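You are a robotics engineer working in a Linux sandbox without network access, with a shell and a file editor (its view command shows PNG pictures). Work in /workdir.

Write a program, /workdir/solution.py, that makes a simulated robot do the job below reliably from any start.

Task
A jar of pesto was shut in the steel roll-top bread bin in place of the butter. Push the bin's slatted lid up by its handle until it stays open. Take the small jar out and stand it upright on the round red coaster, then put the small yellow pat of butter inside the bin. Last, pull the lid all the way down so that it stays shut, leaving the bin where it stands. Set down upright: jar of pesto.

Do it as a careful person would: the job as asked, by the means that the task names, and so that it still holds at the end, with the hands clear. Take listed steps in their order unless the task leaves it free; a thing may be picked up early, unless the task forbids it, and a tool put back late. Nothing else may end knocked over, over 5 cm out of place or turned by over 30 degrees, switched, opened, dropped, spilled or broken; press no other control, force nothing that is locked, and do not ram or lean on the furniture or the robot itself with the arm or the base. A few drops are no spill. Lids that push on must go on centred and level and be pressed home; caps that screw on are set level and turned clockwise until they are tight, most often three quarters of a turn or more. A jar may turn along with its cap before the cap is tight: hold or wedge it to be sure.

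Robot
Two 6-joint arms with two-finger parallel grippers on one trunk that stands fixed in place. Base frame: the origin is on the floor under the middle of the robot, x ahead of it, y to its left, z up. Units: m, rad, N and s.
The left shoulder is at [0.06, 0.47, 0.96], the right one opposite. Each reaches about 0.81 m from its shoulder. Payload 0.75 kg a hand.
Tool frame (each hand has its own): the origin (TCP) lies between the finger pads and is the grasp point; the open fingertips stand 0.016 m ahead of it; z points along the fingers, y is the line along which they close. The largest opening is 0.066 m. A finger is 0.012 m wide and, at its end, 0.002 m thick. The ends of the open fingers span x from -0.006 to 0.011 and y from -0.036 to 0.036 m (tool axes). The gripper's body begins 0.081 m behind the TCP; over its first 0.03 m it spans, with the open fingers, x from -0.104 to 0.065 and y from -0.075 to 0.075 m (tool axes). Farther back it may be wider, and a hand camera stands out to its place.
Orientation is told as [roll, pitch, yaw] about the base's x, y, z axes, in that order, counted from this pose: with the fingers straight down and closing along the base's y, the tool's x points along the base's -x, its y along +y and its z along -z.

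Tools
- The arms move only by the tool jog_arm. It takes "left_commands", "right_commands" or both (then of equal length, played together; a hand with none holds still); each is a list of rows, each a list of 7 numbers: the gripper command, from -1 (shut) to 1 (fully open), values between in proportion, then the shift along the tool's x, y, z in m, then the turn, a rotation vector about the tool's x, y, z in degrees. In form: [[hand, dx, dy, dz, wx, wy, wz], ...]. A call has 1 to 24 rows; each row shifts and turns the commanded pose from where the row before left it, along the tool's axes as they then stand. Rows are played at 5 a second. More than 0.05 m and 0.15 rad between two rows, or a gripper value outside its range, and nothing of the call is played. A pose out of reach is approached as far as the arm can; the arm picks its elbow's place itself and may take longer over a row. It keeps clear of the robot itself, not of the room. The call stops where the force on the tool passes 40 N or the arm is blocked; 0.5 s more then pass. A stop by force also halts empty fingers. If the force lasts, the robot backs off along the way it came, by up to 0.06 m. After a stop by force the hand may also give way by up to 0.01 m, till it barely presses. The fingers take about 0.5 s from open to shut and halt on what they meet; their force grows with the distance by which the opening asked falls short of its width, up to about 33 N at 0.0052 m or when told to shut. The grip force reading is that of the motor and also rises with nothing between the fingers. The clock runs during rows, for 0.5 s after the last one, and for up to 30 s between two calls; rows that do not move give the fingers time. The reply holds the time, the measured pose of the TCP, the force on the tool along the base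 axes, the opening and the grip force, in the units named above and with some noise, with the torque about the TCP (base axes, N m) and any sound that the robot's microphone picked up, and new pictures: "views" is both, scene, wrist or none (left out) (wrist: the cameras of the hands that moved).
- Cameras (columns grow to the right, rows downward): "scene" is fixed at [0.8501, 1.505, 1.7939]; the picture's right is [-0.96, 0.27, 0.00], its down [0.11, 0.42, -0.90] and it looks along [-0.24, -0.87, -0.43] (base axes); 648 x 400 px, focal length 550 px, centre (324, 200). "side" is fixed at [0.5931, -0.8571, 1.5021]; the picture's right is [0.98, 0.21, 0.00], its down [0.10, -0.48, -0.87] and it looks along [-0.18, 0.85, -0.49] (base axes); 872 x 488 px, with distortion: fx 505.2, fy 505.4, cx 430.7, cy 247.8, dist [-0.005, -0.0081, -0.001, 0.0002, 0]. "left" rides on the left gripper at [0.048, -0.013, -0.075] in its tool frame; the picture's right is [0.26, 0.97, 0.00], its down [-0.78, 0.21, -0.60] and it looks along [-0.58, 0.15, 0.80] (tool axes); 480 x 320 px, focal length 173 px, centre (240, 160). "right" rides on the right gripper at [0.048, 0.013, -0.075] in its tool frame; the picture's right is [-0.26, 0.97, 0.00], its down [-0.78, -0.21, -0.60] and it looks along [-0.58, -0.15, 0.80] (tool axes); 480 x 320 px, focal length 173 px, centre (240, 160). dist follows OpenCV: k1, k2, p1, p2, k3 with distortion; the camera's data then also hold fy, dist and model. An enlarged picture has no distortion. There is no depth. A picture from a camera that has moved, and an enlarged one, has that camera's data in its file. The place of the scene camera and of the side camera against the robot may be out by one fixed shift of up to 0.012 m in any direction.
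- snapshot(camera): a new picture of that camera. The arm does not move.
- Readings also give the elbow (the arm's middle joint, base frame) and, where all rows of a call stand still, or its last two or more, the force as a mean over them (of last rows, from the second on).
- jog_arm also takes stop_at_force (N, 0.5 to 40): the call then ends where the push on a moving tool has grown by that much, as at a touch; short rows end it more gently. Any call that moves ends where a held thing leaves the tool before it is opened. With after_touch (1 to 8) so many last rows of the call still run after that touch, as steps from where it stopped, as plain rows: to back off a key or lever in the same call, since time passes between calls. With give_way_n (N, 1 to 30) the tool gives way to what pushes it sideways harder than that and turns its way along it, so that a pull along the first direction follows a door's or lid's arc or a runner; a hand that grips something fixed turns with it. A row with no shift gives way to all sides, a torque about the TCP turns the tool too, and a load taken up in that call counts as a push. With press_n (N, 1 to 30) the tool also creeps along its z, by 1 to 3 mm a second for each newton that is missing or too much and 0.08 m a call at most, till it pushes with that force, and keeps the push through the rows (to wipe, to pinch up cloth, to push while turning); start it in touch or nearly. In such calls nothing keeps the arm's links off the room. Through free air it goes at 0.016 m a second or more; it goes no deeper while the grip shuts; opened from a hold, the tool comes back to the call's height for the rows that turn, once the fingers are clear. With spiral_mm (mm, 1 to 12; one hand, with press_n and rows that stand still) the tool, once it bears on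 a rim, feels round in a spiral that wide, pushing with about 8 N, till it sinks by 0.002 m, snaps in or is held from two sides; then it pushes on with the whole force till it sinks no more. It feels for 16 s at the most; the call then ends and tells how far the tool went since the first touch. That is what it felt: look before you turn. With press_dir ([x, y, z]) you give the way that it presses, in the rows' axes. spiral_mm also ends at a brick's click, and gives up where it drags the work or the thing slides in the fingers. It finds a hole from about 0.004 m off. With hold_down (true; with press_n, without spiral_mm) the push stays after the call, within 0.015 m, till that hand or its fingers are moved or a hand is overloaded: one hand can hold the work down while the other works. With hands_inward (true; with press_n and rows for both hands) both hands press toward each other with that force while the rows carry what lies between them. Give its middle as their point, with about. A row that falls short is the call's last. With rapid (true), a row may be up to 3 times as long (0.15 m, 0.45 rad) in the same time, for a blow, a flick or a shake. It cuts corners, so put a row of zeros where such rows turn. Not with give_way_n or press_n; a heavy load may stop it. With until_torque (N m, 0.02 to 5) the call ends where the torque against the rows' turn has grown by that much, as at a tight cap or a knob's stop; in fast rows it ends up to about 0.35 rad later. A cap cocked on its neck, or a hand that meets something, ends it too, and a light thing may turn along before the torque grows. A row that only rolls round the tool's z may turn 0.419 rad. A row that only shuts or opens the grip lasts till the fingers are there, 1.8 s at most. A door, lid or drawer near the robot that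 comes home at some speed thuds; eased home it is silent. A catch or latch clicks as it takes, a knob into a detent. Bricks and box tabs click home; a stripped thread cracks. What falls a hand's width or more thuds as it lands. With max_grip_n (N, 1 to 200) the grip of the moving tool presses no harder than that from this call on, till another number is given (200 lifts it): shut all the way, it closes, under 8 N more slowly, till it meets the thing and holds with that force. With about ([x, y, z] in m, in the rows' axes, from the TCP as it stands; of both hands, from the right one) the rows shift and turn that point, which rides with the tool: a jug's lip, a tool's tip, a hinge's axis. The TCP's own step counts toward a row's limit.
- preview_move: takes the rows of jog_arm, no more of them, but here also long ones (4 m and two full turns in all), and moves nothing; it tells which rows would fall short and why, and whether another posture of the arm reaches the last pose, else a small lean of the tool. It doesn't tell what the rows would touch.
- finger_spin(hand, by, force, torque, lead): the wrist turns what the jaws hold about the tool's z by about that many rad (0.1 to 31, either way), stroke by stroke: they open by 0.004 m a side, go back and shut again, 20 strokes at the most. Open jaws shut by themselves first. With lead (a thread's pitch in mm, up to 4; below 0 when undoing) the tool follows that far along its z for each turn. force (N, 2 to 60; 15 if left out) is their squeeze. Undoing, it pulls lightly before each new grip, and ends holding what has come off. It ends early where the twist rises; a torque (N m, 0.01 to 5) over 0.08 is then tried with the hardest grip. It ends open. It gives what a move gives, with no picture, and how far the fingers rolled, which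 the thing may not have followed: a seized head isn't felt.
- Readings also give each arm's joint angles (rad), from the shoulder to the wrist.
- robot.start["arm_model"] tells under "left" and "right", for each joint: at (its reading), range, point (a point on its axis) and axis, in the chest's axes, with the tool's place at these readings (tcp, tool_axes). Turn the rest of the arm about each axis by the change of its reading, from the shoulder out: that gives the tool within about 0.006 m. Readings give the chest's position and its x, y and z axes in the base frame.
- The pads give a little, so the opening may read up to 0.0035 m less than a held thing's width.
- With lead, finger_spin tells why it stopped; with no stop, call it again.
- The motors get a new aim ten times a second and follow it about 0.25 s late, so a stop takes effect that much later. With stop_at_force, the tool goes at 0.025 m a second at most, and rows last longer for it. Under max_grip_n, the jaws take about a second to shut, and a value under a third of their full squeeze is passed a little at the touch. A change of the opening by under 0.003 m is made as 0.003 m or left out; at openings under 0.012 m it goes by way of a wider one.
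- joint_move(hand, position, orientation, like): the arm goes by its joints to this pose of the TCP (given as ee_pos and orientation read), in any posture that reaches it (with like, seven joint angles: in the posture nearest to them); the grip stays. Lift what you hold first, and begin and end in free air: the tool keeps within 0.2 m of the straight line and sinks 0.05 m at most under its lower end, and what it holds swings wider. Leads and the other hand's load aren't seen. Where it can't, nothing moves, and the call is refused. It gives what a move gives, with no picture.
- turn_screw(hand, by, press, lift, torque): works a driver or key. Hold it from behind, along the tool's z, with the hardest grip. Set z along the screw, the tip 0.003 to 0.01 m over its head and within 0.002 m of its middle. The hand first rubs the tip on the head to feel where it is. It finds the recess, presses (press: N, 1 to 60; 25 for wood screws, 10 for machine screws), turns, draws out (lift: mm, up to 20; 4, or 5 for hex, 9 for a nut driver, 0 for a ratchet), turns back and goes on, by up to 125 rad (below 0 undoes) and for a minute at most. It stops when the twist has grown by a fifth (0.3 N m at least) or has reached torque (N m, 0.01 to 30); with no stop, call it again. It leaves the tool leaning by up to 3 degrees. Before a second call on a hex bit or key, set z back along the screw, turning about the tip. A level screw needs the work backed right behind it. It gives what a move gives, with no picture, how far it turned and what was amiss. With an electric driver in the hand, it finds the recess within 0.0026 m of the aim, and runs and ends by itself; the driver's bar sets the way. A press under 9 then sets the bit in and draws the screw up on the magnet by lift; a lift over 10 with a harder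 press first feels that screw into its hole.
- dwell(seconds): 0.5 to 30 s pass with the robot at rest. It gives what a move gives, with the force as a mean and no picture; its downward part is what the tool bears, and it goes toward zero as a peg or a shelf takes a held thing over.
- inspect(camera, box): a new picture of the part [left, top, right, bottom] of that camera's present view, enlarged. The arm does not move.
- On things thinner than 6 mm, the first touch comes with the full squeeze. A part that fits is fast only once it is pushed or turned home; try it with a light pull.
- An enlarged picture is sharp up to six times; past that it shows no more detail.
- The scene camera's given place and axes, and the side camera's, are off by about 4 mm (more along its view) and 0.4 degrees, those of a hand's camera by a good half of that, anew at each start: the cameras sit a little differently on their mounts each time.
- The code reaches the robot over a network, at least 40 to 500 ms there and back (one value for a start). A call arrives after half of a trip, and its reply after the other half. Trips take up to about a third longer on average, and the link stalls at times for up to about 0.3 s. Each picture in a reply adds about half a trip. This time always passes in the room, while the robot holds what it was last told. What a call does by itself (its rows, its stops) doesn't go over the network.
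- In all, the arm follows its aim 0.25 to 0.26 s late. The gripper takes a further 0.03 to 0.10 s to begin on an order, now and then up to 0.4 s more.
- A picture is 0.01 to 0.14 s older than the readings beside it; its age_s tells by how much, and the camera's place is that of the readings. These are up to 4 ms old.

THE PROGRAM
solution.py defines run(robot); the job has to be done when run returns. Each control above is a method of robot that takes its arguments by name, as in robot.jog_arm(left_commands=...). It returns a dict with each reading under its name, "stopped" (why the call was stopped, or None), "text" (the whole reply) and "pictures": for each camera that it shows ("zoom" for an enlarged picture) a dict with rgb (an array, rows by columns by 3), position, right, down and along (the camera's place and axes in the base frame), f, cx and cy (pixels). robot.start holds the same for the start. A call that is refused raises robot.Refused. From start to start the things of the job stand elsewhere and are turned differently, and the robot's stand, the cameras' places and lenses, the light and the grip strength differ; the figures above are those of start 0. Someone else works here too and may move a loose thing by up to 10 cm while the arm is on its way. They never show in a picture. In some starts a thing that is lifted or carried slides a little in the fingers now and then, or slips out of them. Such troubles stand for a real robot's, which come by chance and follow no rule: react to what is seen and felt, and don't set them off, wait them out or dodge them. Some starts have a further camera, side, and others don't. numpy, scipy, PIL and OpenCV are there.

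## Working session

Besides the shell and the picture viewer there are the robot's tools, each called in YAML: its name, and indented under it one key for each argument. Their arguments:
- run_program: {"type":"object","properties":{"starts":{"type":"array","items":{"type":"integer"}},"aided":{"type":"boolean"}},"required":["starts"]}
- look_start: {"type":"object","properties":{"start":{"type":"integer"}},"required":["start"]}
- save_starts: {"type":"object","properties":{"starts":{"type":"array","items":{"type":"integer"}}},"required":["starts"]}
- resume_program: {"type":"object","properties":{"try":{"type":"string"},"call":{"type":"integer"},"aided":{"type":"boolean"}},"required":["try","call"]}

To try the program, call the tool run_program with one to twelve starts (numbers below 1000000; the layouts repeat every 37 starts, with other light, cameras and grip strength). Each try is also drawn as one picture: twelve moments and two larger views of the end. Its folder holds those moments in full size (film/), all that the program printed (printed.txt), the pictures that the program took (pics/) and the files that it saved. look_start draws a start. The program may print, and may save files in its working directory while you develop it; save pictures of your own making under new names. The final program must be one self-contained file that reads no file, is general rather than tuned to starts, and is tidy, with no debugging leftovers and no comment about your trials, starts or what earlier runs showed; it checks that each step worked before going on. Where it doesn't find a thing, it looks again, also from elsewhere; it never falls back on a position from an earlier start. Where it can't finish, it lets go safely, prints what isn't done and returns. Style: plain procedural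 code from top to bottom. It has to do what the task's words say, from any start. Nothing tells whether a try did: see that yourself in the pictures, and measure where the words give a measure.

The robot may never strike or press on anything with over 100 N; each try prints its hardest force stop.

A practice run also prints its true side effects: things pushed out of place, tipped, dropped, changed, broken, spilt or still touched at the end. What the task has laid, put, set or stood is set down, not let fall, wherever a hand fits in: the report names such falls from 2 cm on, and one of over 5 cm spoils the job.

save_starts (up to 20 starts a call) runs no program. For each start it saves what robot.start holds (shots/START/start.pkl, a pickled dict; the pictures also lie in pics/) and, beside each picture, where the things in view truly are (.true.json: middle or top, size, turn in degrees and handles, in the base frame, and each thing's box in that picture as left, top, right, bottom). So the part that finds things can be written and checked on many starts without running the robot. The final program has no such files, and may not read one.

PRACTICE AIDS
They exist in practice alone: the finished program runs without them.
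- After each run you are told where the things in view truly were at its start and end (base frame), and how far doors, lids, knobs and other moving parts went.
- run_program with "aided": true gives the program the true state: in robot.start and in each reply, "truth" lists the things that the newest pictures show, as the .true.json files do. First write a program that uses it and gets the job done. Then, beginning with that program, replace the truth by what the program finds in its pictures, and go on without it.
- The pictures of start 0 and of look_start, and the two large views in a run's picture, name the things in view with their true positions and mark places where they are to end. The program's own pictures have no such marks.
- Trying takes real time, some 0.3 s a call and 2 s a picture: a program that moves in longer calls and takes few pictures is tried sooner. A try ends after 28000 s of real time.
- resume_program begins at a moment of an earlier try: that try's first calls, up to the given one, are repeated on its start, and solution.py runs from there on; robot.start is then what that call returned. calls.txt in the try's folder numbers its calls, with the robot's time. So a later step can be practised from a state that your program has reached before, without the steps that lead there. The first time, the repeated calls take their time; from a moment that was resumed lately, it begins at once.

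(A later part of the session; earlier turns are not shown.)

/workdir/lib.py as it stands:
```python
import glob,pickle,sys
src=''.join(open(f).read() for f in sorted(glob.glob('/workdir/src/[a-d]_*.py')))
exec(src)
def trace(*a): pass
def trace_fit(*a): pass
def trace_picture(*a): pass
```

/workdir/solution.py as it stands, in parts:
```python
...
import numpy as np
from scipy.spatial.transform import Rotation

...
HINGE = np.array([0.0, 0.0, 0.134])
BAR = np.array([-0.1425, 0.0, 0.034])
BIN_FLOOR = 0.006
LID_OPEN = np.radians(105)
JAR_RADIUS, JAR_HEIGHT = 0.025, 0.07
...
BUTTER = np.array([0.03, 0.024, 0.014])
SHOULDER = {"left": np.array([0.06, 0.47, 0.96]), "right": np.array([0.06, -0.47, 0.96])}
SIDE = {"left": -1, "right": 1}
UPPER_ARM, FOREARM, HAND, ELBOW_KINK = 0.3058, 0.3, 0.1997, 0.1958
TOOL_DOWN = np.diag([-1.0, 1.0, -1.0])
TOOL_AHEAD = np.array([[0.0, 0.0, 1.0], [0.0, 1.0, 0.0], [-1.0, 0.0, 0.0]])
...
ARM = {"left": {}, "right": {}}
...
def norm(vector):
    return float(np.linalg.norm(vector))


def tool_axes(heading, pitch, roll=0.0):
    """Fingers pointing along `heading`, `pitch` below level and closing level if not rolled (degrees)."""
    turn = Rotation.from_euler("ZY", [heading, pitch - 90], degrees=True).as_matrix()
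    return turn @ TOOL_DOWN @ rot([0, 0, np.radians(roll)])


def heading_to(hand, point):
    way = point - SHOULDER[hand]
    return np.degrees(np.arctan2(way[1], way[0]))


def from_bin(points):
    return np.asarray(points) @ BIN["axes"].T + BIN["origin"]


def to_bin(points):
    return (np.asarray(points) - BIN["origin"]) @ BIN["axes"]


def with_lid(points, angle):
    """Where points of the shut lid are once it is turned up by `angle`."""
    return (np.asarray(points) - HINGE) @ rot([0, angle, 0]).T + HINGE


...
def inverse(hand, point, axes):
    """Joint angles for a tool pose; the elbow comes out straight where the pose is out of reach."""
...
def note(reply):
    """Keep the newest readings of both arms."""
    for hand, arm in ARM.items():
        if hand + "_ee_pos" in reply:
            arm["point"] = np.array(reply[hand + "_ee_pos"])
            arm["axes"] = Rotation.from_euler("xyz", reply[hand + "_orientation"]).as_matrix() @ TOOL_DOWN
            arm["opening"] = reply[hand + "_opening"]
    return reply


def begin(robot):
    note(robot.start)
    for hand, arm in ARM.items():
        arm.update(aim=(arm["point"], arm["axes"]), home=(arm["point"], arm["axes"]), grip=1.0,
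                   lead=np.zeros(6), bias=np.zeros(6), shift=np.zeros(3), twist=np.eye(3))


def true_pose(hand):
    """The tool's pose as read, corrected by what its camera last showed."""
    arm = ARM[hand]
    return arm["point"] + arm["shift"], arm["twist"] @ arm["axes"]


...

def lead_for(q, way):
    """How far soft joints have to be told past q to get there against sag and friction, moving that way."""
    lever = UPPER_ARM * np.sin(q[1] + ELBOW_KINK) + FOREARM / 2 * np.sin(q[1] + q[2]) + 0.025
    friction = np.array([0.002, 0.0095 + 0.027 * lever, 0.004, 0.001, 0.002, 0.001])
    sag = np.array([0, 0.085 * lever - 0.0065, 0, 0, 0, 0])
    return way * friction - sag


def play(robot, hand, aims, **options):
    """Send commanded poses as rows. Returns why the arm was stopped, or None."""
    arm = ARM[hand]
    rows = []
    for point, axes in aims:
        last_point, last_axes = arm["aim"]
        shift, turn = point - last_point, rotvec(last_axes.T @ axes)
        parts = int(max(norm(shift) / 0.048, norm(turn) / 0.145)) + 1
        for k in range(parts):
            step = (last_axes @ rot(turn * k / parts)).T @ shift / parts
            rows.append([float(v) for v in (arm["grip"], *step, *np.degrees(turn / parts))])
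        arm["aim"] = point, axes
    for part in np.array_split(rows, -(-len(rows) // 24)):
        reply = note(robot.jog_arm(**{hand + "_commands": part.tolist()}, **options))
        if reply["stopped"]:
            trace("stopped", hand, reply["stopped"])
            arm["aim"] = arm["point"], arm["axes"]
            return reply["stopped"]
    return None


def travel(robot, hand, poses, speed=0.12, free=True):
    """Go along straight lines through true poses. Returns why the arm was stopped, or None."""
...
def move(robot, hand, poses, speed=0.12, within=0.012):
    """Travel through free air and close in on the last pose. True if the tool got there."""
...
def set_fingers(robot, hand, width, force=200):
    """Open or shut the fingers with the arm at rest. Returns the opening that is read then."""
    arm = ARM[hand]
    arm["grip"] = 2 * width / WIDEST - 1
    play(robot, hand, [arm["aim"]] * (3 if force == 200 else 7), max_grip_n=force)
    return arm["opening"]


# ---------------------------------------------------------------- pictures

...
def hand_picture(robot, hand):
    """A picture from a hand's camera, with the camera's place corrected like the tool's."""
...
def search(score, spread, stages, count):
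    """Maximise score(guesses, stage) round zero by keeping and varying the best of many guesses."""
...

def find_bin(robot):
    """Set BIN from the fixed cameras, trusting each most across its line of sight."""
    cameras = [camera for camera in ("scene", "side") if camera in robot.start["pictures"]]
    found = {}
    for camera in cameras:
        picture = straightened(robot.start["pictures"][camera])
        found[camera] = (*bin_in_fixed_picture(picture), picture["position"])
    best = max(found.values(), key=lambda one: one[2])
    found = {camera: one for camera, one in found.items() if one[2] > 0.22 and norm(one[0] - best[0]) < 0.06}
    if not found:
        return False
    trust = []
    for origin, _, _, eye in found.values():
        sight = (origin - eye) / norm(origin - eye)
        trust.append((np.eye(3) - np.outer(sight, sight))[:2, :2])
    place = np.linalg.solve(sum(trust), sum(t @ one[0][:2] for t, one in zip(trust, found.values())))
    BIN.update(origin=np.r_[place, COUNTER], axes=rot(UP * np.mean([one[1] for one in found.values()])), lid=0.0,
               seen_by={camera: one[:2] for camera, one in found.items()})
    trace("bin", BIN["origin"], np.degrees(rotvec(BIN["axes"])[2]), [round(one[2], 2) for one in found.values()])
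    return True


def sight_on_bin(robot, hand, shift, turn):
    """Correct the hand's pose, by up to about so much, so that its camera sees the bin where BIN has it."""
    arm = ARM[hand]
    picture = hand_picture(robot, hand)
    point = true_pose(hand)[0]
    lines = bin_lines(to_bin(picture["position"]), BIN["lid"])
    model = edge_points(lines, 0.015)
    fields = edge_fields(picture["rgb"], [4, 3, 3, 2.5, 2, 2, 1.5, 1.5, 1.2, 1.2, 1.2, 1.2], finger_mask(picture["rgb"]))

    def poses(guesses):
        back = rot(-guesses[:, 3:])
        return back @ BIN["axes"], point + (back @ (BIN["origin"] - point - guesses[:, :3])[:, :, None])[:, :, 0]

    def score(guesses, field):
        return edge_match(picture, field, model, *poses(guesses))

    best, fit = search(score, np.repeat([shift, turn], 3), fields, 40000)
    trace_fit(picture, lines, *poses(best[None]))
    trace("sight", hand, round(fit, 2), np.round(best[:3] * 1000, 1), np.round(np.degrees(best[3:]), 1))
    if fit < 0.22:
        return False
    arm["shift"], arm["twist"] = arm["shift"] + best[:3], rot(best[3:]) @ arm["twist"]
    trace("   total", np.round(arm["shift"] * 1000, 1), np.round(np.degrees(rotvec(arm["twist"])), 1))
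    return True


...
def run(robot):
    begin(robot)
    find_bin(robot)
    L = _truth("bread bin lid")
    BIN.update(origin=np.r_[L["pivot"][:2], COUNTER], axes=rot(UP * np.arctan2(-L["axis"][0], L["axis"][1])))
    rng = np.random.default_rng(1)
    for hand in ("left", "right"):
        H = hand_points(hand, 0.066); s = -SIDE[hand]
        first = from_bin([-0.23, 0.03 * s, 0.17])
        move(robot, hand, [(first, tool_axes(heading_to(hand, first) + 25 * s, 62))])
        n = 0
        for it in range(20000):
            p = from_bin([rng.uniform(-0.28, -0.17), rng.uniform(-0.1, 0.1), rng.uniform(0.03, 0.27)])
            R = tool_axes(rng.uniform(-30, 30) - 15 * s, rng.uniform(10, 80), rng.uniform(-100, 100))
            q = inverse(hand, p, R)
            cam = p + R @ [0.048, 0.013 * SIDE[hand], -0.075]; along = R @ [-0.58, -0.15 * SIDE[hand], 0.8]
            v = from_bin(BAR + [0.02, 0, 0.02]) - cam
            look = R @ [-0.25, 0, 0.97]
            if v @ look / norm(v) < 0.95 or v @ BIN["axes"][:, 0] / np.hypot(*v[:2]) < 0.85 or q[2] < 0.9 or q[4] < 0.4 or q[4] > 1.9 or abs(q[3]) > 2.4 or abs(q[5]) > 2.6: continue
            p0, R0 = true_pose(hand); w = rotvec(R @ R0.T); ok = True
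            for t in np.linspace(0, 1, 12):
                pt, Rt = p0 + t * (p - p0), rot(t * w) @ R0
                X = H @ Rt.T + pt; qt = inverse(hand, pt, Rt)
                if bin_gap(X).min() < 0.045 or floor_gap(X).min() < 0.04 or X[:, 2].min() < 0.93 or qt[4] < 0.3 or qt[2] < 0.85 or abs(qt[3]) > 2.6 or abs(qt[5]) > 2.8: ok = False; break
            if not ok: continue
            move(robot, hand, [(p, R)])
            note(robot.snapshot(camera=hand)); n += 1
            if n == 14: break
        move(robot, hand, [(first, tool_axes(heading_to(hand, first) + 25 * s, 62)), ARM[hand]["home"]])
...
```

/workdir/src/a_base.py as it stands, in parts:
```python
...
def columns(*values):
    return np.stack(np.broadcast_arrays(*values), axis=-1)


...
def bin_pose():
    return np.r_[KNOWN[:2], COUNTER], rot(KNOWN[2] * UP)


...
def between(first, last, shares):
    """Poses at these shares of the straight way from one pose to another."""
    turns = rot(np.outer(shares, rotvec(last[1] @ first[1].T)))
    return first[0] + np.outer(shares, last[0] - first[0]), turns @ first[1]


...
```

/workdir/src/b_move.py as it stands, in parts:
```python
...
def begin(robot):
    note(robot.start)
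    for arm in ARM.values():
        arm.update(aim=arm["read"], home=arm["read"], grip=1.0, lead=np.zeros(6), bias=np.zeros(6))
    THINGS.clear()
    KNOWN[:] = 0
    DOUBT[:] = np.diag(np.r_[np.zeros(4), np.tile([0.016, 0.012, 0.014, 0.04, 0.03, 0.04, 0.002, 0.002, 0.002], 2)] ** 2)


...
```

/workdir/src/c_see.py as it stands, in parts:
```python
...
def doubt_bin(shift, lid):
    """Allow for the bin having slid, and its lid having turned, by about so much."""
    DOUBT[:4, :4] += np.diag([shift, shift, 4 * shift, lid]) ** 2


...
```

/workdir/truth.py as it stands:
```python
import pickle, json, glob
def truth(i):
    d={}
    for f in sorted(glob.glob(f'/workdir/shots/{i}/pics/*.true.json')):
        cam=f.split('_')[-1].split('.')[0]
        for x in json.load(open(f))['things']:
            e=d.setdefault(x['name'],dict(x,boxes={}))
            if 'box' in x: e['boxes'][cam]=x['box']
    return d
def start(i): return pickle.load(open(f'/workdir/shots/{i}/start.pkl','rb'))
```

```bash
cd /workdir; cat > src/c_zplan.py <<'E'
# ---------------------------------------------------------------- room for the hand

def block(x, y, z, step=0.016):
    grid = [np.linspace(a, b, int(np.ceil((b - a) / step)) + 1) for a, b in (x, y, z)]
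    points = np.stack(np.meshgrid(*grid), -1).reshape(-1, 3)
    return points[((points == points.min(axis=0)) | (points == points.max(axis=0))).any(axis=1)]


def hand_points(hand, width):
    """Points on the fingers, rail, both camera bodies and wrist, in tool axes."""
    fingers = []
    for z in np.linspace(0.016, -0.08, 8):
        broad = np.interp(z, [-0.08, -0.06, -0.045, 0.016], [0.012, 0.02, 0.029, 0.006])
        thick = np.interp(z, [-0.08, -0.045, 0.016], [0.025, 0.024, 0.002])
        fingers += [[x, s * (width / 2 + y), z] for x in (-broad, broad) for y in (0, thick) for s in (-1, 1)]
    camera = 0.013 * SIDE[hand]
    return np.vstack([fingers, block((-0.032, 0.032), (-0.075, 0.075), (-0.111, -0.081), 0.03),
                      block((0.04, 0.065), (camera - 0.012, camera + 0.012), (-0.095, -0.07), 0.03),
                      block((-0.104, -0.05), (-0.022, 0.022), (-0.125, -0.075), 0.03),
                      block((-0.035, 0.035), (-0.04, 0.04), (-0.24, -0.12), 0.045)])


def gaps(points):
    """How far each point is from the bin, its lid, the counter and the things that stand about."""
    local = to_bin(points).astype(np.float32)
    x, y, z = local[..., 0], np.abs(local[..., 1]), local[..., 2]
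    beside = np.maximum(y - 0.186, 0)
    outside = np.where(x < 0, np.hypot(x, np.maximum(z - 0.01, 0)) - 0.118, np.maximum(z - 0.127, x - 0.112))
    near = np.hypot(np.maximum(outside, 0), np.maximum(np.abs(y - 0.178) - 0.005, 0))
    roof = np.hypot(np.maximum(np.abs(x - 0.0625) - 0.0495, 0), z - 0.123)
    bar = with_lid(BAR, KNOWN[LID])
    handle = np.hypot(np.hypot(x - bar[0], z - bar[2]), np.maximum(y - 0.05, 0)) - 0.005
    shut = with_lid(local, -KNOWN[LID]).astype(np.float32)
    ahead, up = 0.002 - shut[..., 0], shut[..., 2] - 0.01
    lid = np.hypot(np.hypot(np.maximum(ahead, 0), np.maximum(up, 0)) - 0.123, np.minimum(np.minimum(ahead, up), 0))
    ground = np.where((y < 0.19) & (x > -0.125), BIN_FLOOR, 0)
    counter = np.hypot(np.maximum(-0.16 - x, 0), np.maximum(z - ground, 0)) + 0.008
    clutter = np.maximum(0.175 - x, z - 0.35)
    found = [near, np.hypot(np.minimum(roof, lid), beside), handle, counter, clutter]
    for name, (radius, height) in (("jar", (JAR_RADIUS, JAR_HEIGHT)), ("butter", (0.02, BUTTER[2]))):
        if name in THINGS:
            way = points - THINGS[name]["foot"]
            found.append(np.hypot(np.maximum(np.hypot(way[..., 0], way[..., 1]) - radius, 0), np.maximum(way[..., 2] - height, 0)))
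    return np.maximum(np.min(found, axis=0), 0)


def trouble(hand, poses, body):
    """A cost for each pose that soars as the body comes near something or a joint near the end of its range."""
    points, axes = poses
    crowding = np.exp(-gaps(points[:, None] + body @ axes.transpose(0, 2, 1)) / 0.005).sum(axis=1)
    q = inverse(hand, points, axes)
    slack = columns(q[:, 2] - 0.68, q[:, 4] - 0.2, 2.1 - q[:, 4], 2.85 - np.abs(q[:, 3]), 2.85 - np.abs(q[:, 5]))
    return crowding + np.exp(-np.maximum(slack, -0.5) / 0.08).sum(axis=1)


def route(hand, start, goal, body):
    """Poses for a short way from start to goal that keeps the body clear of everything."""
    shares = np.linspace(0, 1, 31)
    straight, axes = between(start, goal, shares)
    tents = np.array([np.interp(shares, [0, 0.3, 0.7, 1], np.eye(4)[k]) for k in (1, 2)]).T

    def score(guesses, stage):
        paths = straight + tents @ guesses.reshape(-1, 2, 3)
        costs = trouble(hand, (paths.reshape(-1, 3), np.tile(axes, (len(paths), 1, 1))), body).reshape(len(paths), -1)
        steps = np.linalg.norm(np.diff(paths, axis=1), axis=2)
        return -((costs[:, 1:] + costs[:, :-1] + 0.15) * (steps + 0.002)).sum(axis=1)

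    if trouble(hand, (straight, axes), body).max() < 0.05:
        return [goal]
    best, fit = search(score, np.full(6, 0.17), range(7), 300, 100)
    path = straight + tents @ best.reshape(2, 3)
    trace_route(hand, path, axes, body, best)
    return [(path[9], axes[9]), (path[21], axes[21]), goal]


def go(robot, hand, goal, speed=0.15, within=0.012):
    """Take the hand, with what it holds, round everything to a pose in free air. True if it got there."""
    body = np.vstack([hand_points(hand, max(ARM[hand]["opening"], 0.01)), *ARM[hand].get("load", [])])
    return move(robot, hand, route(hand, true_pose(hand), goal, body), speed, within)


def view_of(target, distance, heading, pitch):
    """A pose in which the hand's camera has the target that far off, in the part not hidden by fingers."""
    axes = tool_axes(heading, pitch)
    return target - axes @ (distance * np.array([-0.25, 0, 0.97]) + [0.048, 0, -0.075]), axes


E
cat > src/d_lid.py <<'E'
# ---------------------------------------------------------------- the lid

def handle_pose(angle, back=0.0, above=0.0):
    """The left tool's pose for holding the handle's bar with the lid at `angle`, or short of that by `back`."""
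    bar = with_lid(BAR, angle)
    way = bar - to_bin(SHOULDER["left"])
    slant = np.radians(max(-32, np.degrees(np.arctan2(way[1], way[0])) + np.interp(angle, [1.0, 1.8], [28, 10])))
    pitch = np.radians(np.interp(angle, [0, LID_OPEN], [15, 37]))
    closing = np.array([np.sin(pitch), 0, np.cos(pitch)])
    fingers = np.array([np.cos(slant) * np.cos(pitch), np.sin(slant), -np.cos(slant) * np.sin(pitch)])
    axes = np.c_[np.cross(closing, fingers), closing, fingers]
    return from_bin(bar - (back + 0.002) * fingers + above * closing), bin_pose()[1] @ axes


def handle_arc(start, end):
    return [handle_pose(angle) for angle in np.linspace(start, end, int(abs(end - start) / 0.1) + 2)[1:]]


def angle_in_hand():
    """The lid's angle, told from where the left hand holds its handle."""
    x, _, z = to_bin(true_pose("left")[0]) - HINGE
    return np.arctan2(z, -x) - np.arctan2(BAR[2] - HINGE[2], -BAR[0])


def bin_view(hand, pitch, distance, y=0.0):
    target = from_bin([-0.09, y, 0.06])
    return view_of(target, distance, heading_to(hand, target) - 25 * SIDE[hand], pitch)


E
cat > src/z_dev.py <<'E'
import pickle as _pickle
_LOG = []
_T = [0.0]
_OUT = []
def trace(*a):
    line = f"[{_T[0]:.0f}] " + " ".join(str(x) for x in a)
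    _OUT.append(line)
    if a[0] in ("stopped",) or str(a[0]).startswith("!"):
        print(line)
def trace_fit(picture, spots, offsets):
    im = cv2.resize(picture["rgb"], None, fx=2, fy=2, interpolation=cv2.INTER_CUBIC)
    for u, o in zip(spots, offsets):
        if np.abs(u).max() < 1000:
            cv2.circle(im, tuple(np.round(u * 2 - .5).astype(int)), 1, (0, 255, 0) if abs(o) < 1 else (255, 0, 0) if o == o else (0, 100, 255), -1)
    trace_picture("fit", im)
def trace_picture(name, im):
    cv2.imwrite(f"dbg_{len(_LOG):03d}_{name}.jpg", np.ascontiguousarray(im[:, :, ::-1]))
def trace_known(hand):
    trace("   known", np.round(KNOWN[:2], 4), np.round(np.degrees(KNOWN[2:4]), 1), np.round(np.degrees(KNOWN[JOINTS[hand]]), 1), np.round(KNOWN[LENS[hand]] * 1000, 1), _lid())
def trace_route(hand, path, axes, body, best):
    g = gaps(path[:, None] + body @ axes.transpose(0, 2, 1)).min(axis=1)
    q = inverse(hand, path, axes)
    trace("route", hand, np.round(best, 2), "gap %.0f (ends %.0f %.0f) elbow %.2f wrist %.2f" % (g.min() * 1000, g[0] * 1000, g[-1] * 1000, q[:, 2].min(), q[:, 4].min()))
def _truth(name):
    for _, _, r, _ in _LOG[::-1]:
        for t in r.get("truth") or []:
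            if t["name"] == name: return t
def _lid():
    L = _truth("bread bin lid")
    return L and (L["pivot"][:2], round(float(np.degrees(np.arctan2(-L["axis"][0], L["axis"][1]))), 1), L["now"])
class _Spy:
    def __init__(s, r):
        s.r, s.start, s.Refused = r, r.start, r.Refused
        _LOG.append(("start", {}, r.start, None))
    def __getattr__(s, n):
        def f(**k):
            import copy
            state = copy.deepcopy((ARM, KNOWN, DOUBT, THINGS))
            o = getattr(s.r, n)(**k)
            _T[0] = o.get("time_s") or _T[0]
            _LOG.append((n, k, o, state))
            for line in o["text"].split("\n"):
                if "sound" in line.lower() or "heard" in line.lower(): trace("!sound", line)
            return o
        return f
_run = run
def run(robot):
    try:
        _run(_Spy(robot))
    finally:
        trace("!end")
        _pickle.dump(_LOG, open("log.pkl", "wb"))
        open("trace.txt", "w").write("\n".join(_OUT) + "\n")
E
cat > src/x_test.py <<'E'
def swing(robot, a, b):
    for x, y in zip(np.linspace(a, b, 5)[:-1], np.linspace(a, b, 5)[1:]):
        travel(robot, "left", handle_arc(np.radians(x), np.radians(y)), 0.07, free=False)
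        trace("!arc", round(y), "hand %.1f" % np.degrees(angle_in_hand()), _lid(), np.round((true_pose("left")[0] - handle_pose(np.radians(y))[0]) * 1000, 1), ARM["left"]["opening"])

def run(robot):
    begin(robot)
    find_bin(robot)
    go(robot, "right", bin_view("right", 55, 0.27, -0.04))
    sight_on_bin(robot, "right")
    go(robot, "right", ARM["right"]["home"])
    go(robot, "left", bin_view("left", 60, 0.25))
    sight_on_bin(robot, "left")
    set_fingers(robot, "left", 0.034)
    go(robot, "left", handle_pose(0, 0.06), within=0.005)
    sight_on_bin(robot, "left")
    move(robot, "left", [handle_pose(0, 0.0)], 0.05, within=0.003)
    hand_picture(robot, "left")
    trace("!opening", set_fingers(robot, "left", 0.0, 5), _lid())
    swing(robot, 0, 103)
    hand_picture(robot, "left")
    KNOWN[LID] = angle_in_hand()
    set_fingers(robot, "left", 0.02)
    move(robot, "left", [handle_pose(KNOWN[LID], 0.06, 0.003)], 0.05)
    hand_picture(robot, "left")
    set_fingers(robot, "left", 0.066)
    trace("!lid", _lid())
    THINGS["jar"] = {"foot": from_bin([-0.048, -0.07, 0.006])}
    for hand in ("left", "right"):
        for pitch, distance, y, dh in ((50, 0.28, -0.03, 0), (25, 0.28, -0.03, 5), (35, 0.18, -0.07, 0), (65, 0.3, -0.08, -10), (35, 0.25, -0.12, -20)):
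            target = from_bin([-0.06, y, 0.06])
            go(robot, hand, view_of(target, distance, heading_to(hand, target) - (25 + dh) * SIDE[hand], pitch))
            hand_picture(robot, hand)
        if hand == "right":
            for y, p in ((-0.35, 75), (-0.5, 85)):
                target = from_bin([0.02, y, 0.0])
                go(robot, hand, view_of(target, 0.33, heading_to(hand, target) - 10, p))
                hand_picture(robot, hand)
        go(robot, hand, ARM[hand]["home"])
    trace("!lid", _lid())
    set_fingers(robot, "left", 0.026)
    a = np.degrees(KNOWN[LID])
    go(robot, "left", handle_pose(KNOWN[LID], 0.06, 0.003), within=0.004)
    move(robot, "left", [handle_pose(KNOWN[LID], 0.0, 0.002)], 0.05, within=0.004)
    trace("!opening", set_fingers(robot, "left", 0.0, 5), _lid())
    swing(robot, a, -2)
    set_fingers(robot, "left", 0.03)
    move(robot, "left", [handle_pose(0, 0.06)], 0.05)
    KNOWN[LID] = 0
    doubt_bin(0.005, 0.03)
    sight_on_bin(robot, "left")
    go(robot, "left", ARM["left"]["home"])
E
cat > build.sh <<'E'
cd /workdir; cat src/[a-d]_*.py ${1:-src/x_test.py} src/z_dev.py > solution.py
E
sh build.sh; cat > fake.py <<'E'
# kinematic stand-in for the robot: checks plans offline
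import sys,pickle,time,numpy as np,os
from truth import truth,start
os.makedirs('/tmp/fake',exist_ok=True); code=open('/workdir/solution.py').read(); os.chdir('/tmp/fake')
for s in map(int,sys.argv[1:]):
    G={}; exec(code,G); R=G['Rotation']
    class F:
        Refused=Exception
        def __init__(f):
            f.start=start(s); f.t=0; f.p={h:(np.array(f.start[h+'_ee_pos']),R.from_euler('xyz',f.start[h+'_orientation']).as_matrix()@G['TOOL_DOWN']) for h in('left','right')}; f.o=dict(left=.066,right=.066)
        def rep(f):
            o=dict(stopped=None,text='',time_s=f.t,pictures=f.start['pictures'],truth=list(truth(s).values()))
            for h,(p,A) in f.p.items(): o[h+'_ee_pos']=p;o[h+'_orientation']=R.from_matrix(A@G['TOOL_DOWN']).as_euler('xyz');o[h+'_opening']=f.o[h]
            return o
        def snapshot(f,camera): return f.rep()
        def jog_arm(f,**k):
            for h in f.p:
                for r in k.get(h+'_commands',[]):
                    p,A=f.p[h]; f.p[h]=(p+A@r[1:4],A@G['rot'](np.radians(r[4:]))); f.o[h]=(r[0]+1)*.033; f.t+=.2
            f.t+=.7; return f.rep()
    def fb(robot):
        L=truth(s)['bread bin lid']; G['KNOWN'][:3]=*L['pivot'][:2],np.arctan2(-L['axis'][0],L['axis'][1]); return True
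    G['find_bin']=fb; G['sight_on_bin']=lambda *a:True; G['lead_for']=lambda q,w:0*q
    G['print']=lambda *a:None
    t=time.time(); G['run'](F()); print('start',s,'cpu %.0f'%(time.time()-t)); print('\n'.join(l for l in G['_OUT'] if 'route' in l or 'end' in l))
E
python3 fake.py 13 29
```

```text
start 13 cpu 10
[0] route right [-0.01 -0.05 -0.   -0.01 -0.04 -0.02] gap 137 (ends 269 137) elbow 1.36 wrist 1.19
[4] route right [ 0.02 -0.04  0.01 -0.01 -0.1   0.01] gap 137 (ends 137 269) elbow 1.36 wrist 1.19
[8] route left [ 0.01  0.05 -0.02  0.01  0.08 -0.01] gap 108 (ends 244 108) elbow 1.11 wrist 1.28
[39] route left [-0.03  0.03  0.01 -0.02  0.04  0.04] gap 25 (ends 25 68) elbow 0.99 wrist 0.95
[47] route left [-0.12  0.08  0.04 -0.09  0.13 -0.07] gap 15 (ends 41 15) elbow 0.20 wrist 0.72
[60] route left [-0.    0.    0.03 -0.05  0.04  0.16] gap 20 (ends 20 39) elbow 0.20 wrist 0.40
[68] route left [-0.   -0.09 -0.02 -0.03  0.12  0.02] gap 37 (ends 39 232) elbow 1.54 wrist 0.40
[73] route right [-0.01 -0.08 -0.01 -0.02 -0.1  -0.02] gap 78 (ends 265 78) elbow 1.41 wrist 1.09
[84] route right [-0.01  0.01  0.02 -0.01  0.03  0.04] gap 44 (ends 44 87) elbow 1.05 wrist 0.33
[88] route right [-0.03  0.04 -0.02 -0.02  0.03  0.03] gap 45 (ends 87 93) elbow 1.04 wrist 0.33
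[92] route right [-0.12  0.01 -0.16 -0.08 -0.03 -0.07] gap 70 (ends 93 109) elbow 0.20 wrist 1.09
[102] route right [ 0.05  0.   -0.02 -0.08 -0.07  0.02] gap 118 (ends 118 265) elbow 0.20 wrist 1.83
[111] route left [-0.02  0.04 -0.03 -0.04  0.05  0.02] gap 31 (ends 232 31) elbow 0.99 wrist 0.95
[135] route left [-0.03  0.13  0.07 -0.02  0.13  0.06] gap 35 (ends 35 244) elbow 1.59 wrist 0.87
[143] !end
start 29 cpu 12
[0] route right [-0.1   0.12  0.03 -0.1  -0.09 -0.15] gap 120 (ends 258 121) elbow 0.20 wrist 0.90
[17] route right [-0.01  0.12 -0.05  0.03  0.01 -0.06] gap 115 (ends 115 258) elbow 0.20 wrist 1.31
[26] route left [-0.02  0.03  0.   -0.02  0.03  0.02] gap 124 (ends 214 124) elbow 1.58 wrist 1.23
[67] route left [-0.04  0.02 -0.01 -0.03  0.02  0.02] gap 50 (ends 50 78) elbow 1.35 wrist 0.34
[70] route left [-0.   -0.02 -0.01 -0.02 -0.01 -0.01] gap 72 (ends 78 74) elbow 1.58 wrist 0.34
[74] route right [-0.   -0.09  0.   -0.06 -0.06 -0.13] gap 61 (ends 258 63) elbow 0.20 wrist 0.90
[89] route right [ 0.01 -0.01  0.02 -0.04 -0.07 -0.06] gap 66 (ends 66 110) elbow 0.20 wrist 0.77
[97] route right [-0.03 -0.06 -0.01  0.   -0.04 -0.01] gap 32 (ends 110 40) elbow 0.44 wrist 0.74
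[102] route right [ 0.02 -0.08 -0.01 -0.13 -0.16 -0.13] gap 15 (ends 40 15) elbow 0.20 wrist 0.77
[119] route right [-0.01  0.    0.02 -0.2   0.11 -0.13] gap 42 (ends 42 75) elbow 0.20 wrist 0.42
[128] route right [-0.01 -0.04 -0.01 -0.01 -0.08 -0.01] gap 75 (ends 75 138) elbow 0.20 wrist 0.42
[136] route right [-0.03  0.   -0.02 -0.15 -0.02 -0.17] gap 58 (ends 142 110) elbow 0.20 wrist 1.14
[154] route right [ 0.04  0.05 -0.02 -0.03  0.12 -0.13] gap 121 (ends 125 258) elbow 0.20 wrist 1.41
[164] route left [-0.04  0.05 -0.03 -0.02  0.02  0.03] gap 36 (ends 74 36) elbow 1.42 wrist 0.94
[188] route left [-0.01  0.04  0.04 -0.02  0.06  0.06] gap 43 (ends 43 215) elbow 1.58 wrist 0.99
[193] !end
```

```bash
cd /workdir; python3 - <<'E'
s=open('src/c_zplan.py').read()
a=s.index('def view_of')
s=s[:a]+'''def easiest(hand, poses_for, spread, body, fuss=0.1):
    """Among variations of up to `spread`, the one whose poses give the least trouble; and that trouble."""
    def score(guesses, stage):
        costs = sum(trouble(hand, poses, body) for poses in poses_for(*guesses.T))
        return -costs - fuss * ((guesses / spread) ** 2 + (guesses / spread) ** 12).sum(axis=1)

    best, fit = search(score, spread, range(6), 600, 150)
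    return [(points[0], axes[0]) for points, axes in poses_for(*best[:, None])], -fit


def view_of(hand, target, distance, pitch, turn=0.0):
    """A pose near the one asked for, from which the hand's camera sees the target above the fingers."""
    def poses_for(farther, steeper, turned):
        axes = tool_axes(heading_to(hand, target) + turn + turned, pitch + steeper)
        sight = np.outer(distance + farther, [-0.25, 0, 0.97]) + [0.048, 0, -0.075]
        return [(target - np.einsum("nij,nj->ni", axes, sight), axes)]

    return easiest(hand, poses_for, np.array([0.1, 30, 40]), body_of(hand), 0.5)[0][0]


'''
s=s.replace('''    body = np.vstack([hand_points(hand, max(ARM[hand]["opening"], 0.01)), *ARM[hand].get("load", [])])
    return move(robot, hand, route(hand, true_pose(hand), goal, body), speed, within)''','''    return move(robot, hand, route(hand, true_pose(hand), goal, body_of(hand)), speed, within)''')
s=s.replace('''def gaps(''','''def body_of(hand):
    return np.vstack([hand_points(hand, ARM[hand]["opening"]), ARM[hand]["load"]])


def gaps(''')
open('src/c_zplan.py','w').write(s)
s=open('src/b_move.py').read()
s=s.replace('grip=1.0, lead','grip=1.0, load=np.zeros((0, 3)), lead')
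open('src/b_move.py','w').write(s)
s=open('src/d_lid.py').read()
s=s[:s.index('def bin_view')]+'''def bin_view(hand, pitch, distance, y=0.0):
    return view_of(hand, from_bin([-0.09, y, 0.06]), distance, pitch, -25 * SIDE[hand])


'''
open('src/d_lid.py','w').write(s)
s=open('src/x_test.py').read()
s=s.replace('view_of(target, distance, heading_to(hand, target) - (25 + dh) * SIDE[hand], pitch)','view_of(hand, target, distance, pitch, -(25 + dh) * SIDE[hand])').replace('view_of(target, 0.33, heading_to(hand, target) - 10, p)','view_of(hand, target, 0.33, p, -10)')
open('src/x_test.py','w').write(s)
E
sh build.sh; python3 fake.py 13 29 1
```

```text
start 13 cpu 7
[0] route right [-0.01 -0.05 -0.   -0.01 -0.04 -0.02] gap 137 (ends 269 137) elbow 1.36 wrist 1.20
[4] route right [ 0.02 -0.04  0.01 -0.01 -0.1   0.01] gap 137 (ends 137 269) elbow 1.36 wrist 1.20
[8] route left [-0.02  0.12  0.01  0.02 -0.06 -0.01] gap 107 (ends 244 107) elbow 1.16 wrist 1.27
[39] route left [-0.05  0.03  0.   -0.02  0.03  0.04] gap 25 (ends 25 68) elbow 0.99 wrist 0.95
[51] route left [-0.08  0.13  0.07 -0.03  0.14  0.03] gap 36 (ends 36 232) elbow 1.45 wrist 0.56
[58] route right [-0.01 -0.08 -0.01 -0.02 -0.1  -0.02] gap 78 (ends 265 78) elbow 1.41 wrist 1.09
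[76] route right [ 0.01  0.01 -0.02 -0.04 -0.   -0.02] gap 158 (ends 158 265) elbow 1.03 wrist 1.62
[81] route left [-0.02  0.04 -0.03 -0.04  0.05  0.02] gap 31 (ends 232 31) elbow 0.99 wrist 0.95
[105] route left [-0.03  0.13  0.07 -0.02  0.13  0.06] gap 35 (ends 35 244) elbow 1.59 wrist 0.87
[113] !end
start 29 cpu 6
[0] route right [ 0.   -0.08  0.   -0.01 -0.04 -0.03] gap 113 (ends 258 113) elbow 0.97 wrist 0.89
[6] route right [ 0.03 -0.12  0.   -0.   -0.14  0.02] gap 113 (ends 113 258) elbow 0.97 wrist 0.87
[12] route left [-0.02  0.04  0.01 -0.01  0.04  0.03] gap 124 (ends 214 124) elbow 1.58 wrist 1.23
[55] route left [-0.01 -0.01  0.01 -0.02  0.05  0.02] gap 74 (ends 76 74) elbow 1.58 wrist 0.54
[59] route right [ 0.   -0.03 -0.02 -0.03 -0.07 -0.02] gap 84 (ends 258 84) elbow 0.99 wrist 0.82
[75] route right [ 0.02 -0.01 -0.02 -0.05 -0.05  0.  ] gap 164 (ends 164 258) elbow 1.02 wrist 1.58
[80] route left [-0.04  0.05 -0.03 -0.02  0.02  0.03] gap 36 (ends 74 36) elbow 1.42 wrist 0.94
[103] route left [-0.01  0.04  0.04 -0.02  0.06  0.06] gap 43 (ends 43 215) elbow 1.58 wrist 0.99
[109] !end
start 1 cpu 6
[0] route right [ 0.   -0.02 -0.03 -0.02 -0.07 -0.02] gap 123 (ends 280 123) elbow 0.99 wrist 0.91
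[5] route right [ 0.01 -0.01 -0.02 -0.02 -0.1  -0.01] gap 123 (ends 123 280) elbow 0.99 wrist 0.94
[10] route left [-0.03  0.06  0.01 -0.05  0.06  0.03] gap 123 (ends 258 123) elbow 1.48 wrist 1.24
[53] route left [-0.02  0.03  0.   -0.03  0.05  0.02] gap 69 (ends 69 133) elbow 1.58 wrist 0.54
[57] route right [-0.01 -0.07 -0.01 -0.01 -0.02 -0.  ] gap 91 (ends 280 91) elbow 1.00 wrist 0.88
[73] route right [ 0.03  0.01 -0.02 -0.05 -0.04 -0.  ] gap 183 (ends 183 280) elbow 1.00 wrist 1.55
[78] route left [-0.06  0.07 -0.03 -0.03  0.06 -0.02] gap 36 (ends 133 36) elbow 1.27 wrist 0.93
[102] route left [-0.01 -0.01 -0.   -0.03  0.07  0.06] gap 43 (ends 43 258) elbow 1.58 wrist 0.94
[108] !end
```

run_program:
  starts: [13,29,1]
  aided: true

```text
start 13: the program ran to its end; ended at 154 s after 62 calls; force stops 0; side effects: none; picture: runs/010_start13/film.png
truly, at the start (base frame, m): bread bin lid middle [0.466, 0.012, 0.992], turned to -0.0 degrees (shut 0.0, open 105.0); jar of pesto middle [0.508, -0.055, 0.951], turned -86.0 degrees; cork coaster middle [0.49, -0.251, 0.912], turned -57.0 degrees; butter pat middle [0.641, -0.345, 0.917], turned 59.0 degrees
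truly, at the end (base frame, m): bread bin lid middle [0.467, 0.01, 0.992], turned to -0.0 degrees (shut 0.0, open 105.0); jar of pesto middle [0.509, -0.057, 0.951], turned -85.0 degrees; cork coaster middle [0.49, -0.251, 0.912], turned -57.0 degrees; butter pat middle [0.641, -0.345, 0.917], turned 59.0 degrees
truly, parts that move: bread bin lid turns from 0 (shut) to 105 (open) degrees: -0 at the start, -0 to 102.8 on the way, -0 at the end; spring scale pan slides from -2 (shut) to 22 (open) mm: -0 at the start, -0 to -0 on the way, -0 at the end; nut cracker lever turns from 0 (shut) to 80 (open) degrees: -0 at the start, -0 to -0 on the way, -0 at the end; baking top drawer slides from 0 (shut) to 377 (open) mm: 0 at the start, 0 to 0 on the way, 0 at the end; nut cracker ram slides from 0 (shut) to 35 (open) mm: -0 at the start, -0 to -0 on the way, -0 at the end; salad spinner lid turns from 0 (shut) to 100 (open) degrees: -0 at the start, -0 to -0 on the way, -0 at the end; salad spinner basket turns from 0 (shut) to 360 (open) degrees: 0 at the start, 0 to 0 on the way, 0 at the end; salad spinner crank turns from 0 (shut) to 360 (open) degrees: -0 at the start, -0 to -0 on the way, -0 at the end
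[36] !opening 0.0055 ([0.55, 0.018], 4.6, -0.0)
[39] !arc 26 hand 23.1 ([0.549, 0.019], 4.0, 22.8) [ 1.2  1.8 -8.8] 0.0058
[42] !arc 52 hand 48.1 ([0.55, 0.018], 4.6, 48.1) [ -2.   -1.5 -10.7] 0.0058
[45] !arc 77 hand 75.1 ([0.55, 0.017], 4.6, 75.3) [-2.8 -2.4 -5.9] 0.0058
[48] !arc 103 hand 101.8 ([0.55, 0.017], 4.6, 102.0) [-1.7 -1.7 -3.4] 0.0055
[56] !lid ([0.55, 0.017], 4.6, 101.1)
[111] !lid ([0.55, 0.017], 4.6, 101.1)
[126] !opening 0.006 ([0.55, 0.017], 4.6, 102.8)
[129] !arc 76 hand 75.6 ([0.55, 0.017], 4.6, 75.7) [ 0.7 -1.2 -1. ] 0.0058
[132] !arc 50 hand 50.2 ([0.55, 0.017], 4.6, 50.2) [ 1.3 -0.4  0.3] 0.0058
[135] !arc 24 hand 24.4 ([0.55, 0.017], 4.6, 24.5) [ 1.4 -0.4  0.7] 0.0055
[138] !sound heard: thud
[138] !arc -2 hand -0.6 ([0.551, 0.017], 4.6, -0.0) [0.8 0.1 4.1] 0.005
[154] !end

start 29: the program ran to its end; ended at 119 s after 60 calls; force stops 0; side effects: none; picture: runs/010_start29/film.png
truly, at the start (base frame, m): bread bin lid middle [0.473, 0.25, 0.992], turned to -0.0 degrees (shut 0.0, open 105.0); cork coaster middle [0.485, -0.051, 0.912], turned 24.0 degrees; butter pat middle [0.467, -0.142, 0.917], turned 74.0 degrees; pasta roller gap dial middle [0.552, -0.611, 0.985], turned to 0.0 degrees (shut 0.0, open 120.0); pasta roller back roller middle [0.568, -0.72, 0.998], turned to 0.0 degrees (shut 0.0, open 360.0); pasta roller crank middle [0.551, -0.751, 0.998], turned to 0.0 degrees (shut 0.0, open 360.0); bread bin middle [0.556, 0.25, 0.973], turned -90.0 degrees
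truly, at the end (base frame, m): bread bin lid middle [0.476, 0.251, 0.992], turned to -0.0 degrees (shut 0.0, open 105.0); cork coaster middle [0.485, -0.051, 0.912], turned 24.0 degrees; butter pat middle [0.467, -0.142, 0.917], turned 74.0 degrees; pasta roller gap dial middle [0.552, -0.611, 0.985], turned to 0.0 degrees (shut 0.0, open 120.0); pasta roller back roller middle [0.568, -0.72, 0.998], turned to 0.0 degrees (shut 0.0, open 360.0); pasta roller crank middle [0.551, -0.751, 0.998], turned to 0.0 degrees (shut 0.0, open 360.0); bread bin middle [0.559, 0.25, 0.973], turned -90.0 degrees
truly, parts that move: bread bin lid turns from 0 (shut) to 105 (open) degrees: -0 at the start, -0 to 103 on the way, -0 at the end; pasta roller gap dial turns from 0 (shut) to 120 (open) degrees: 0 at the start, 0 to 0 on the way, 0 at the end; pasta roller back roller turns from 0 (shut) to 360 (open) degrees: 0 at the start, 0 to 0 on the way, 0 at the end; pasta roller crank turns from 0 (shut) to 360 (open) degrees: 0 at the start, 0 to 0 on the way, 0 at the end; spring scale needle turns from 0 (shut) to 320 (open) degrees: -0 at the start, -0 to -0 on the way, -0 at the end; spring scale pan slides from -2 (shut) to 22 (open) mm: -0 at the start, -0 to -0 on the way, -0 at the end; nut cracker lever turns from 0 (shut) to 80 (open) degrees: -0 at the start, -0 to -0 on the way, -0 at the end; baking top drawer slides from 0 (shut) to 377 (open) mm: 0 at the start, 0 to 0 on the way, 0 at the end
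[30] !opening 0.0049 ([0.558, 0.25], -0.0, 0.0)
[33] !arc 26 hand 24.6 ([0.557, 0.25], -0.0, 23.9) [ 0.2  1.7 -4.8] 0.0053
[36] !arc 52 hand 49.2 ([0.559, 0.249], 0.6, 48.7) [-1.6 -0.9 -7.3] 0.0049
[38] !arc 77 hand 75.4 ([0.559, 0.249], 0.6, 75.1) [-2.9 -0.1 -4.6] 0.0049
[41] !arc 103 hand 102.1 ([0.559, 0.249], 0.6, 101.7) [-1.1  0.7 -2.4] 0.0046
[46] !lid ([0.559, 0.249], 0.6, 101.8)
[85] !lid ([0.559, 0.249], 0.6, 101.8)
[98] !opening 0.0053 ([0.559, 0.249], 0.6, 103.0)
[100] !arc 76 hand 76.5 ([0.559, 0.249], 0.6, 76.1) [ 1.3 -0.8  1. ] 0.0049
[103] !arc 50 hand 50.0 ([0.559, 0.249], -0.0, 49.7) [ 0.7 -0.1 -0.8] 0.0049
[106] !arc 24 hand 24.1 ([0.558, 0.25], -0.0, 23.9) [ 1.   0.7 -0.5] 0.0049
[109] !sound heard: thud
[109] !arc -2 hand -0.9 ([0.559, 0.25], -0.0, -0.0) [1.9 2.6 3.6] 0.0042
[119] !end

start 1: the program ran to its end; ended at 136 s after 60 calls; force stops 0; side effects: none; picture: runs/010_start1/film.png
truly, at the start (base frame, m): bread bin lid middle [0.523, 0.2, 0.992], turned to -0.0 degrees (shut 0.0, open 105.0); jar of pesto middle [0.56, 0.13, 0.951], turned -90.0 degrees; cork coaster middle [0.536, -0.072, 0.912], turned -37.0 degrees; butter pat middle [0.654, -0.32, 0.917], turned -58.0 degrees; pasta roller gap dial middle [0.602, -0.661, 0.985], turned to 0.0 degrees (shut 0.0, open 120.0)
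truly, at the end (base frame, m): bread bin lid middle [0.523, 0.2, 0.993], turned to 0.4 degrees (shut 0.0, open 105.0); jar of pesto middle [0.56, 0.13, 0.951], turned -90.0 degrees; cork coaster middle [0.536, -0.072, 0.912], turned -37.0 degrees; butter pat middle [0.654, -0.32, 0.917], turned -58.0 degrees; pasta roller gap dial middle [0.602, -0.661, 0.985], turned to 0.0 degrees (shut 0.0, open 120.0)
truly, parts that move: bread bin lid turns from 0 (shut) to 105 (open) degrees: -0 at the start, -0 to 103.4 on the way, 0.4 at the end; pasta roller gap dial turns from 0 (shut) to 120 (open) degrees: 0 at the start, 0 to 0 on the way, 0 at the end; spring scale pan slides from -2 (shut) to 22 (open) mm: -0 at the start, -0 to -0 on the way, -0 at the end; nut cracker lever turns from 0 (shut) to 80 (open) degrees: -0 at the start, -0 to -0 on the way, -0 at the end; baking top drawer slides from 0 (shut) to 377 (open) mm: 0 at the start, 0 to 0 on the way, 0 at the end; nut cracker ram slides from 0 (shut) to 35 (open) mm: -0 at the start, -0 to -0 on the way, -0 at the end; baking second drawer slides from 0 (shut) to 377 (open) mm: 0 at the start, 0 to 0 on the way, 0 at the end; salad spinner lid turns from 0 (shut) to 100 (open) degrees: -0 at the start, -0 to -0 on the way, -0 at the end
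[33] !opening 0.0055 ([0.608, 0.2], -0.0, -0.0)
[36] !arc 26 hand 23.8 ([0.608, 0.2], -0.0, 23.5) [-0.5 -0.4 -7.2] 0.0058
[39] !arc 52 hand 49.3 ([0.609, 0.2], -0.0, 49.3) [-2.2 -2.6 -6.8] 0.0055
[42] !arc 77 hand 76.2 ([0.608, 0.2], -0.0, 76.3) [-1.5 -2.  -2.5] 0.0055
[45] !arc 103 hand 101.8 ([0.608, 0.2], -0.0, 101.8) [-1.9 -2.3 -2.4] 0.0052
[52] !lid ([0.608, 0.2], -0.0, 101.9)
[100] !lid ([0.608, 0.2], -0.0, 101.9)
[112] !opening 0.007 ([0.608, 0.2], -0.0, 103.4)
[114] stopped left stopped in row 3 (left hand): the held thing left the tool; the commanded pose is now the measured one
[114] !arc 76 hand 95.9 ([0.608, 0.2], -0.0, 96.3) [48.2 -0.4 39.8] 0.0055
[118] !arc 50 hand 51.2 ([0.608, 0.2], -0.0, 51.4) [0.5 0.8 3.7] 0.0055
[121] !arc 24 hand 25.5 ([0.608, 0.2], -0.0, 26.0) [0.8 0.7 4.1] 0.0049
[124] !arc -2 hand -0.6 ([0.608, 0.2], -0.0, 0.5) [0.3 1.2 3.8] 0.0046
[135] !end
```

```bash
cd /workdir; cat >> lib.py <<'E'
def trace_known(*a): pass
def trace_route(*a): pass
def logged(run):
    """hand pictures of a run, corrected as the program had them: (index, hand, picture, truth dict)"""
    L=pickle.load(open(f'/workdir/runs/{run}/log.pkl','rb')); T={}
    for i,(m,k,r,st) in enumerate(L):
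        for t in r.get('truth') or []: T[t['name']]=t
        if m=='snapshot' and k['camera'] in ARM:
            for h in ARM: ARM[h].update(st[0][h])
            KNOWN[:]=st[1]; DOUBT[:]=st[2]; THINGS.clear(); THINGS.update(st[3])
            class R:
                def snapshot(s,camera,r=r): return r
            yield i,k['camera'],R(),dict(T)
def grid(ims,cols,out='/workdir/v/a.png'):
    ims=list(ims)
    while len(ims)%cols: ims.append(np.zeros_like(ims[0]))
    cv2.imwrite(out,np.vstack([np.hstack(ims[i:i+cols]) for i in range(0,len(ims),cols)])[:,:,::-1])
E
cat > c6.py <<'E'
from lib import *
ims=[]
for run in ('010_start13','010_start29','010_start1'):
    for i,hand,R,T in logged(run):
        if KNOWN[LID]<1 or ARM[hand]['opening']<.06: continue
        im=hand_picture(R,hand)['rgb']; im=(255*(im/255)**0.6).astype(np.uint8)[::-1,::-1].copy()
        cv2.putText(im,f'{run[9:]} {i} {hand}',(3,14),0,.5,(255,255,0)); ims.append(im)
print(len(ims)); grid(ims[:12]+ims[17:21]+ims[29:33],4)
E
python3 c6.py
```

```text
36
```

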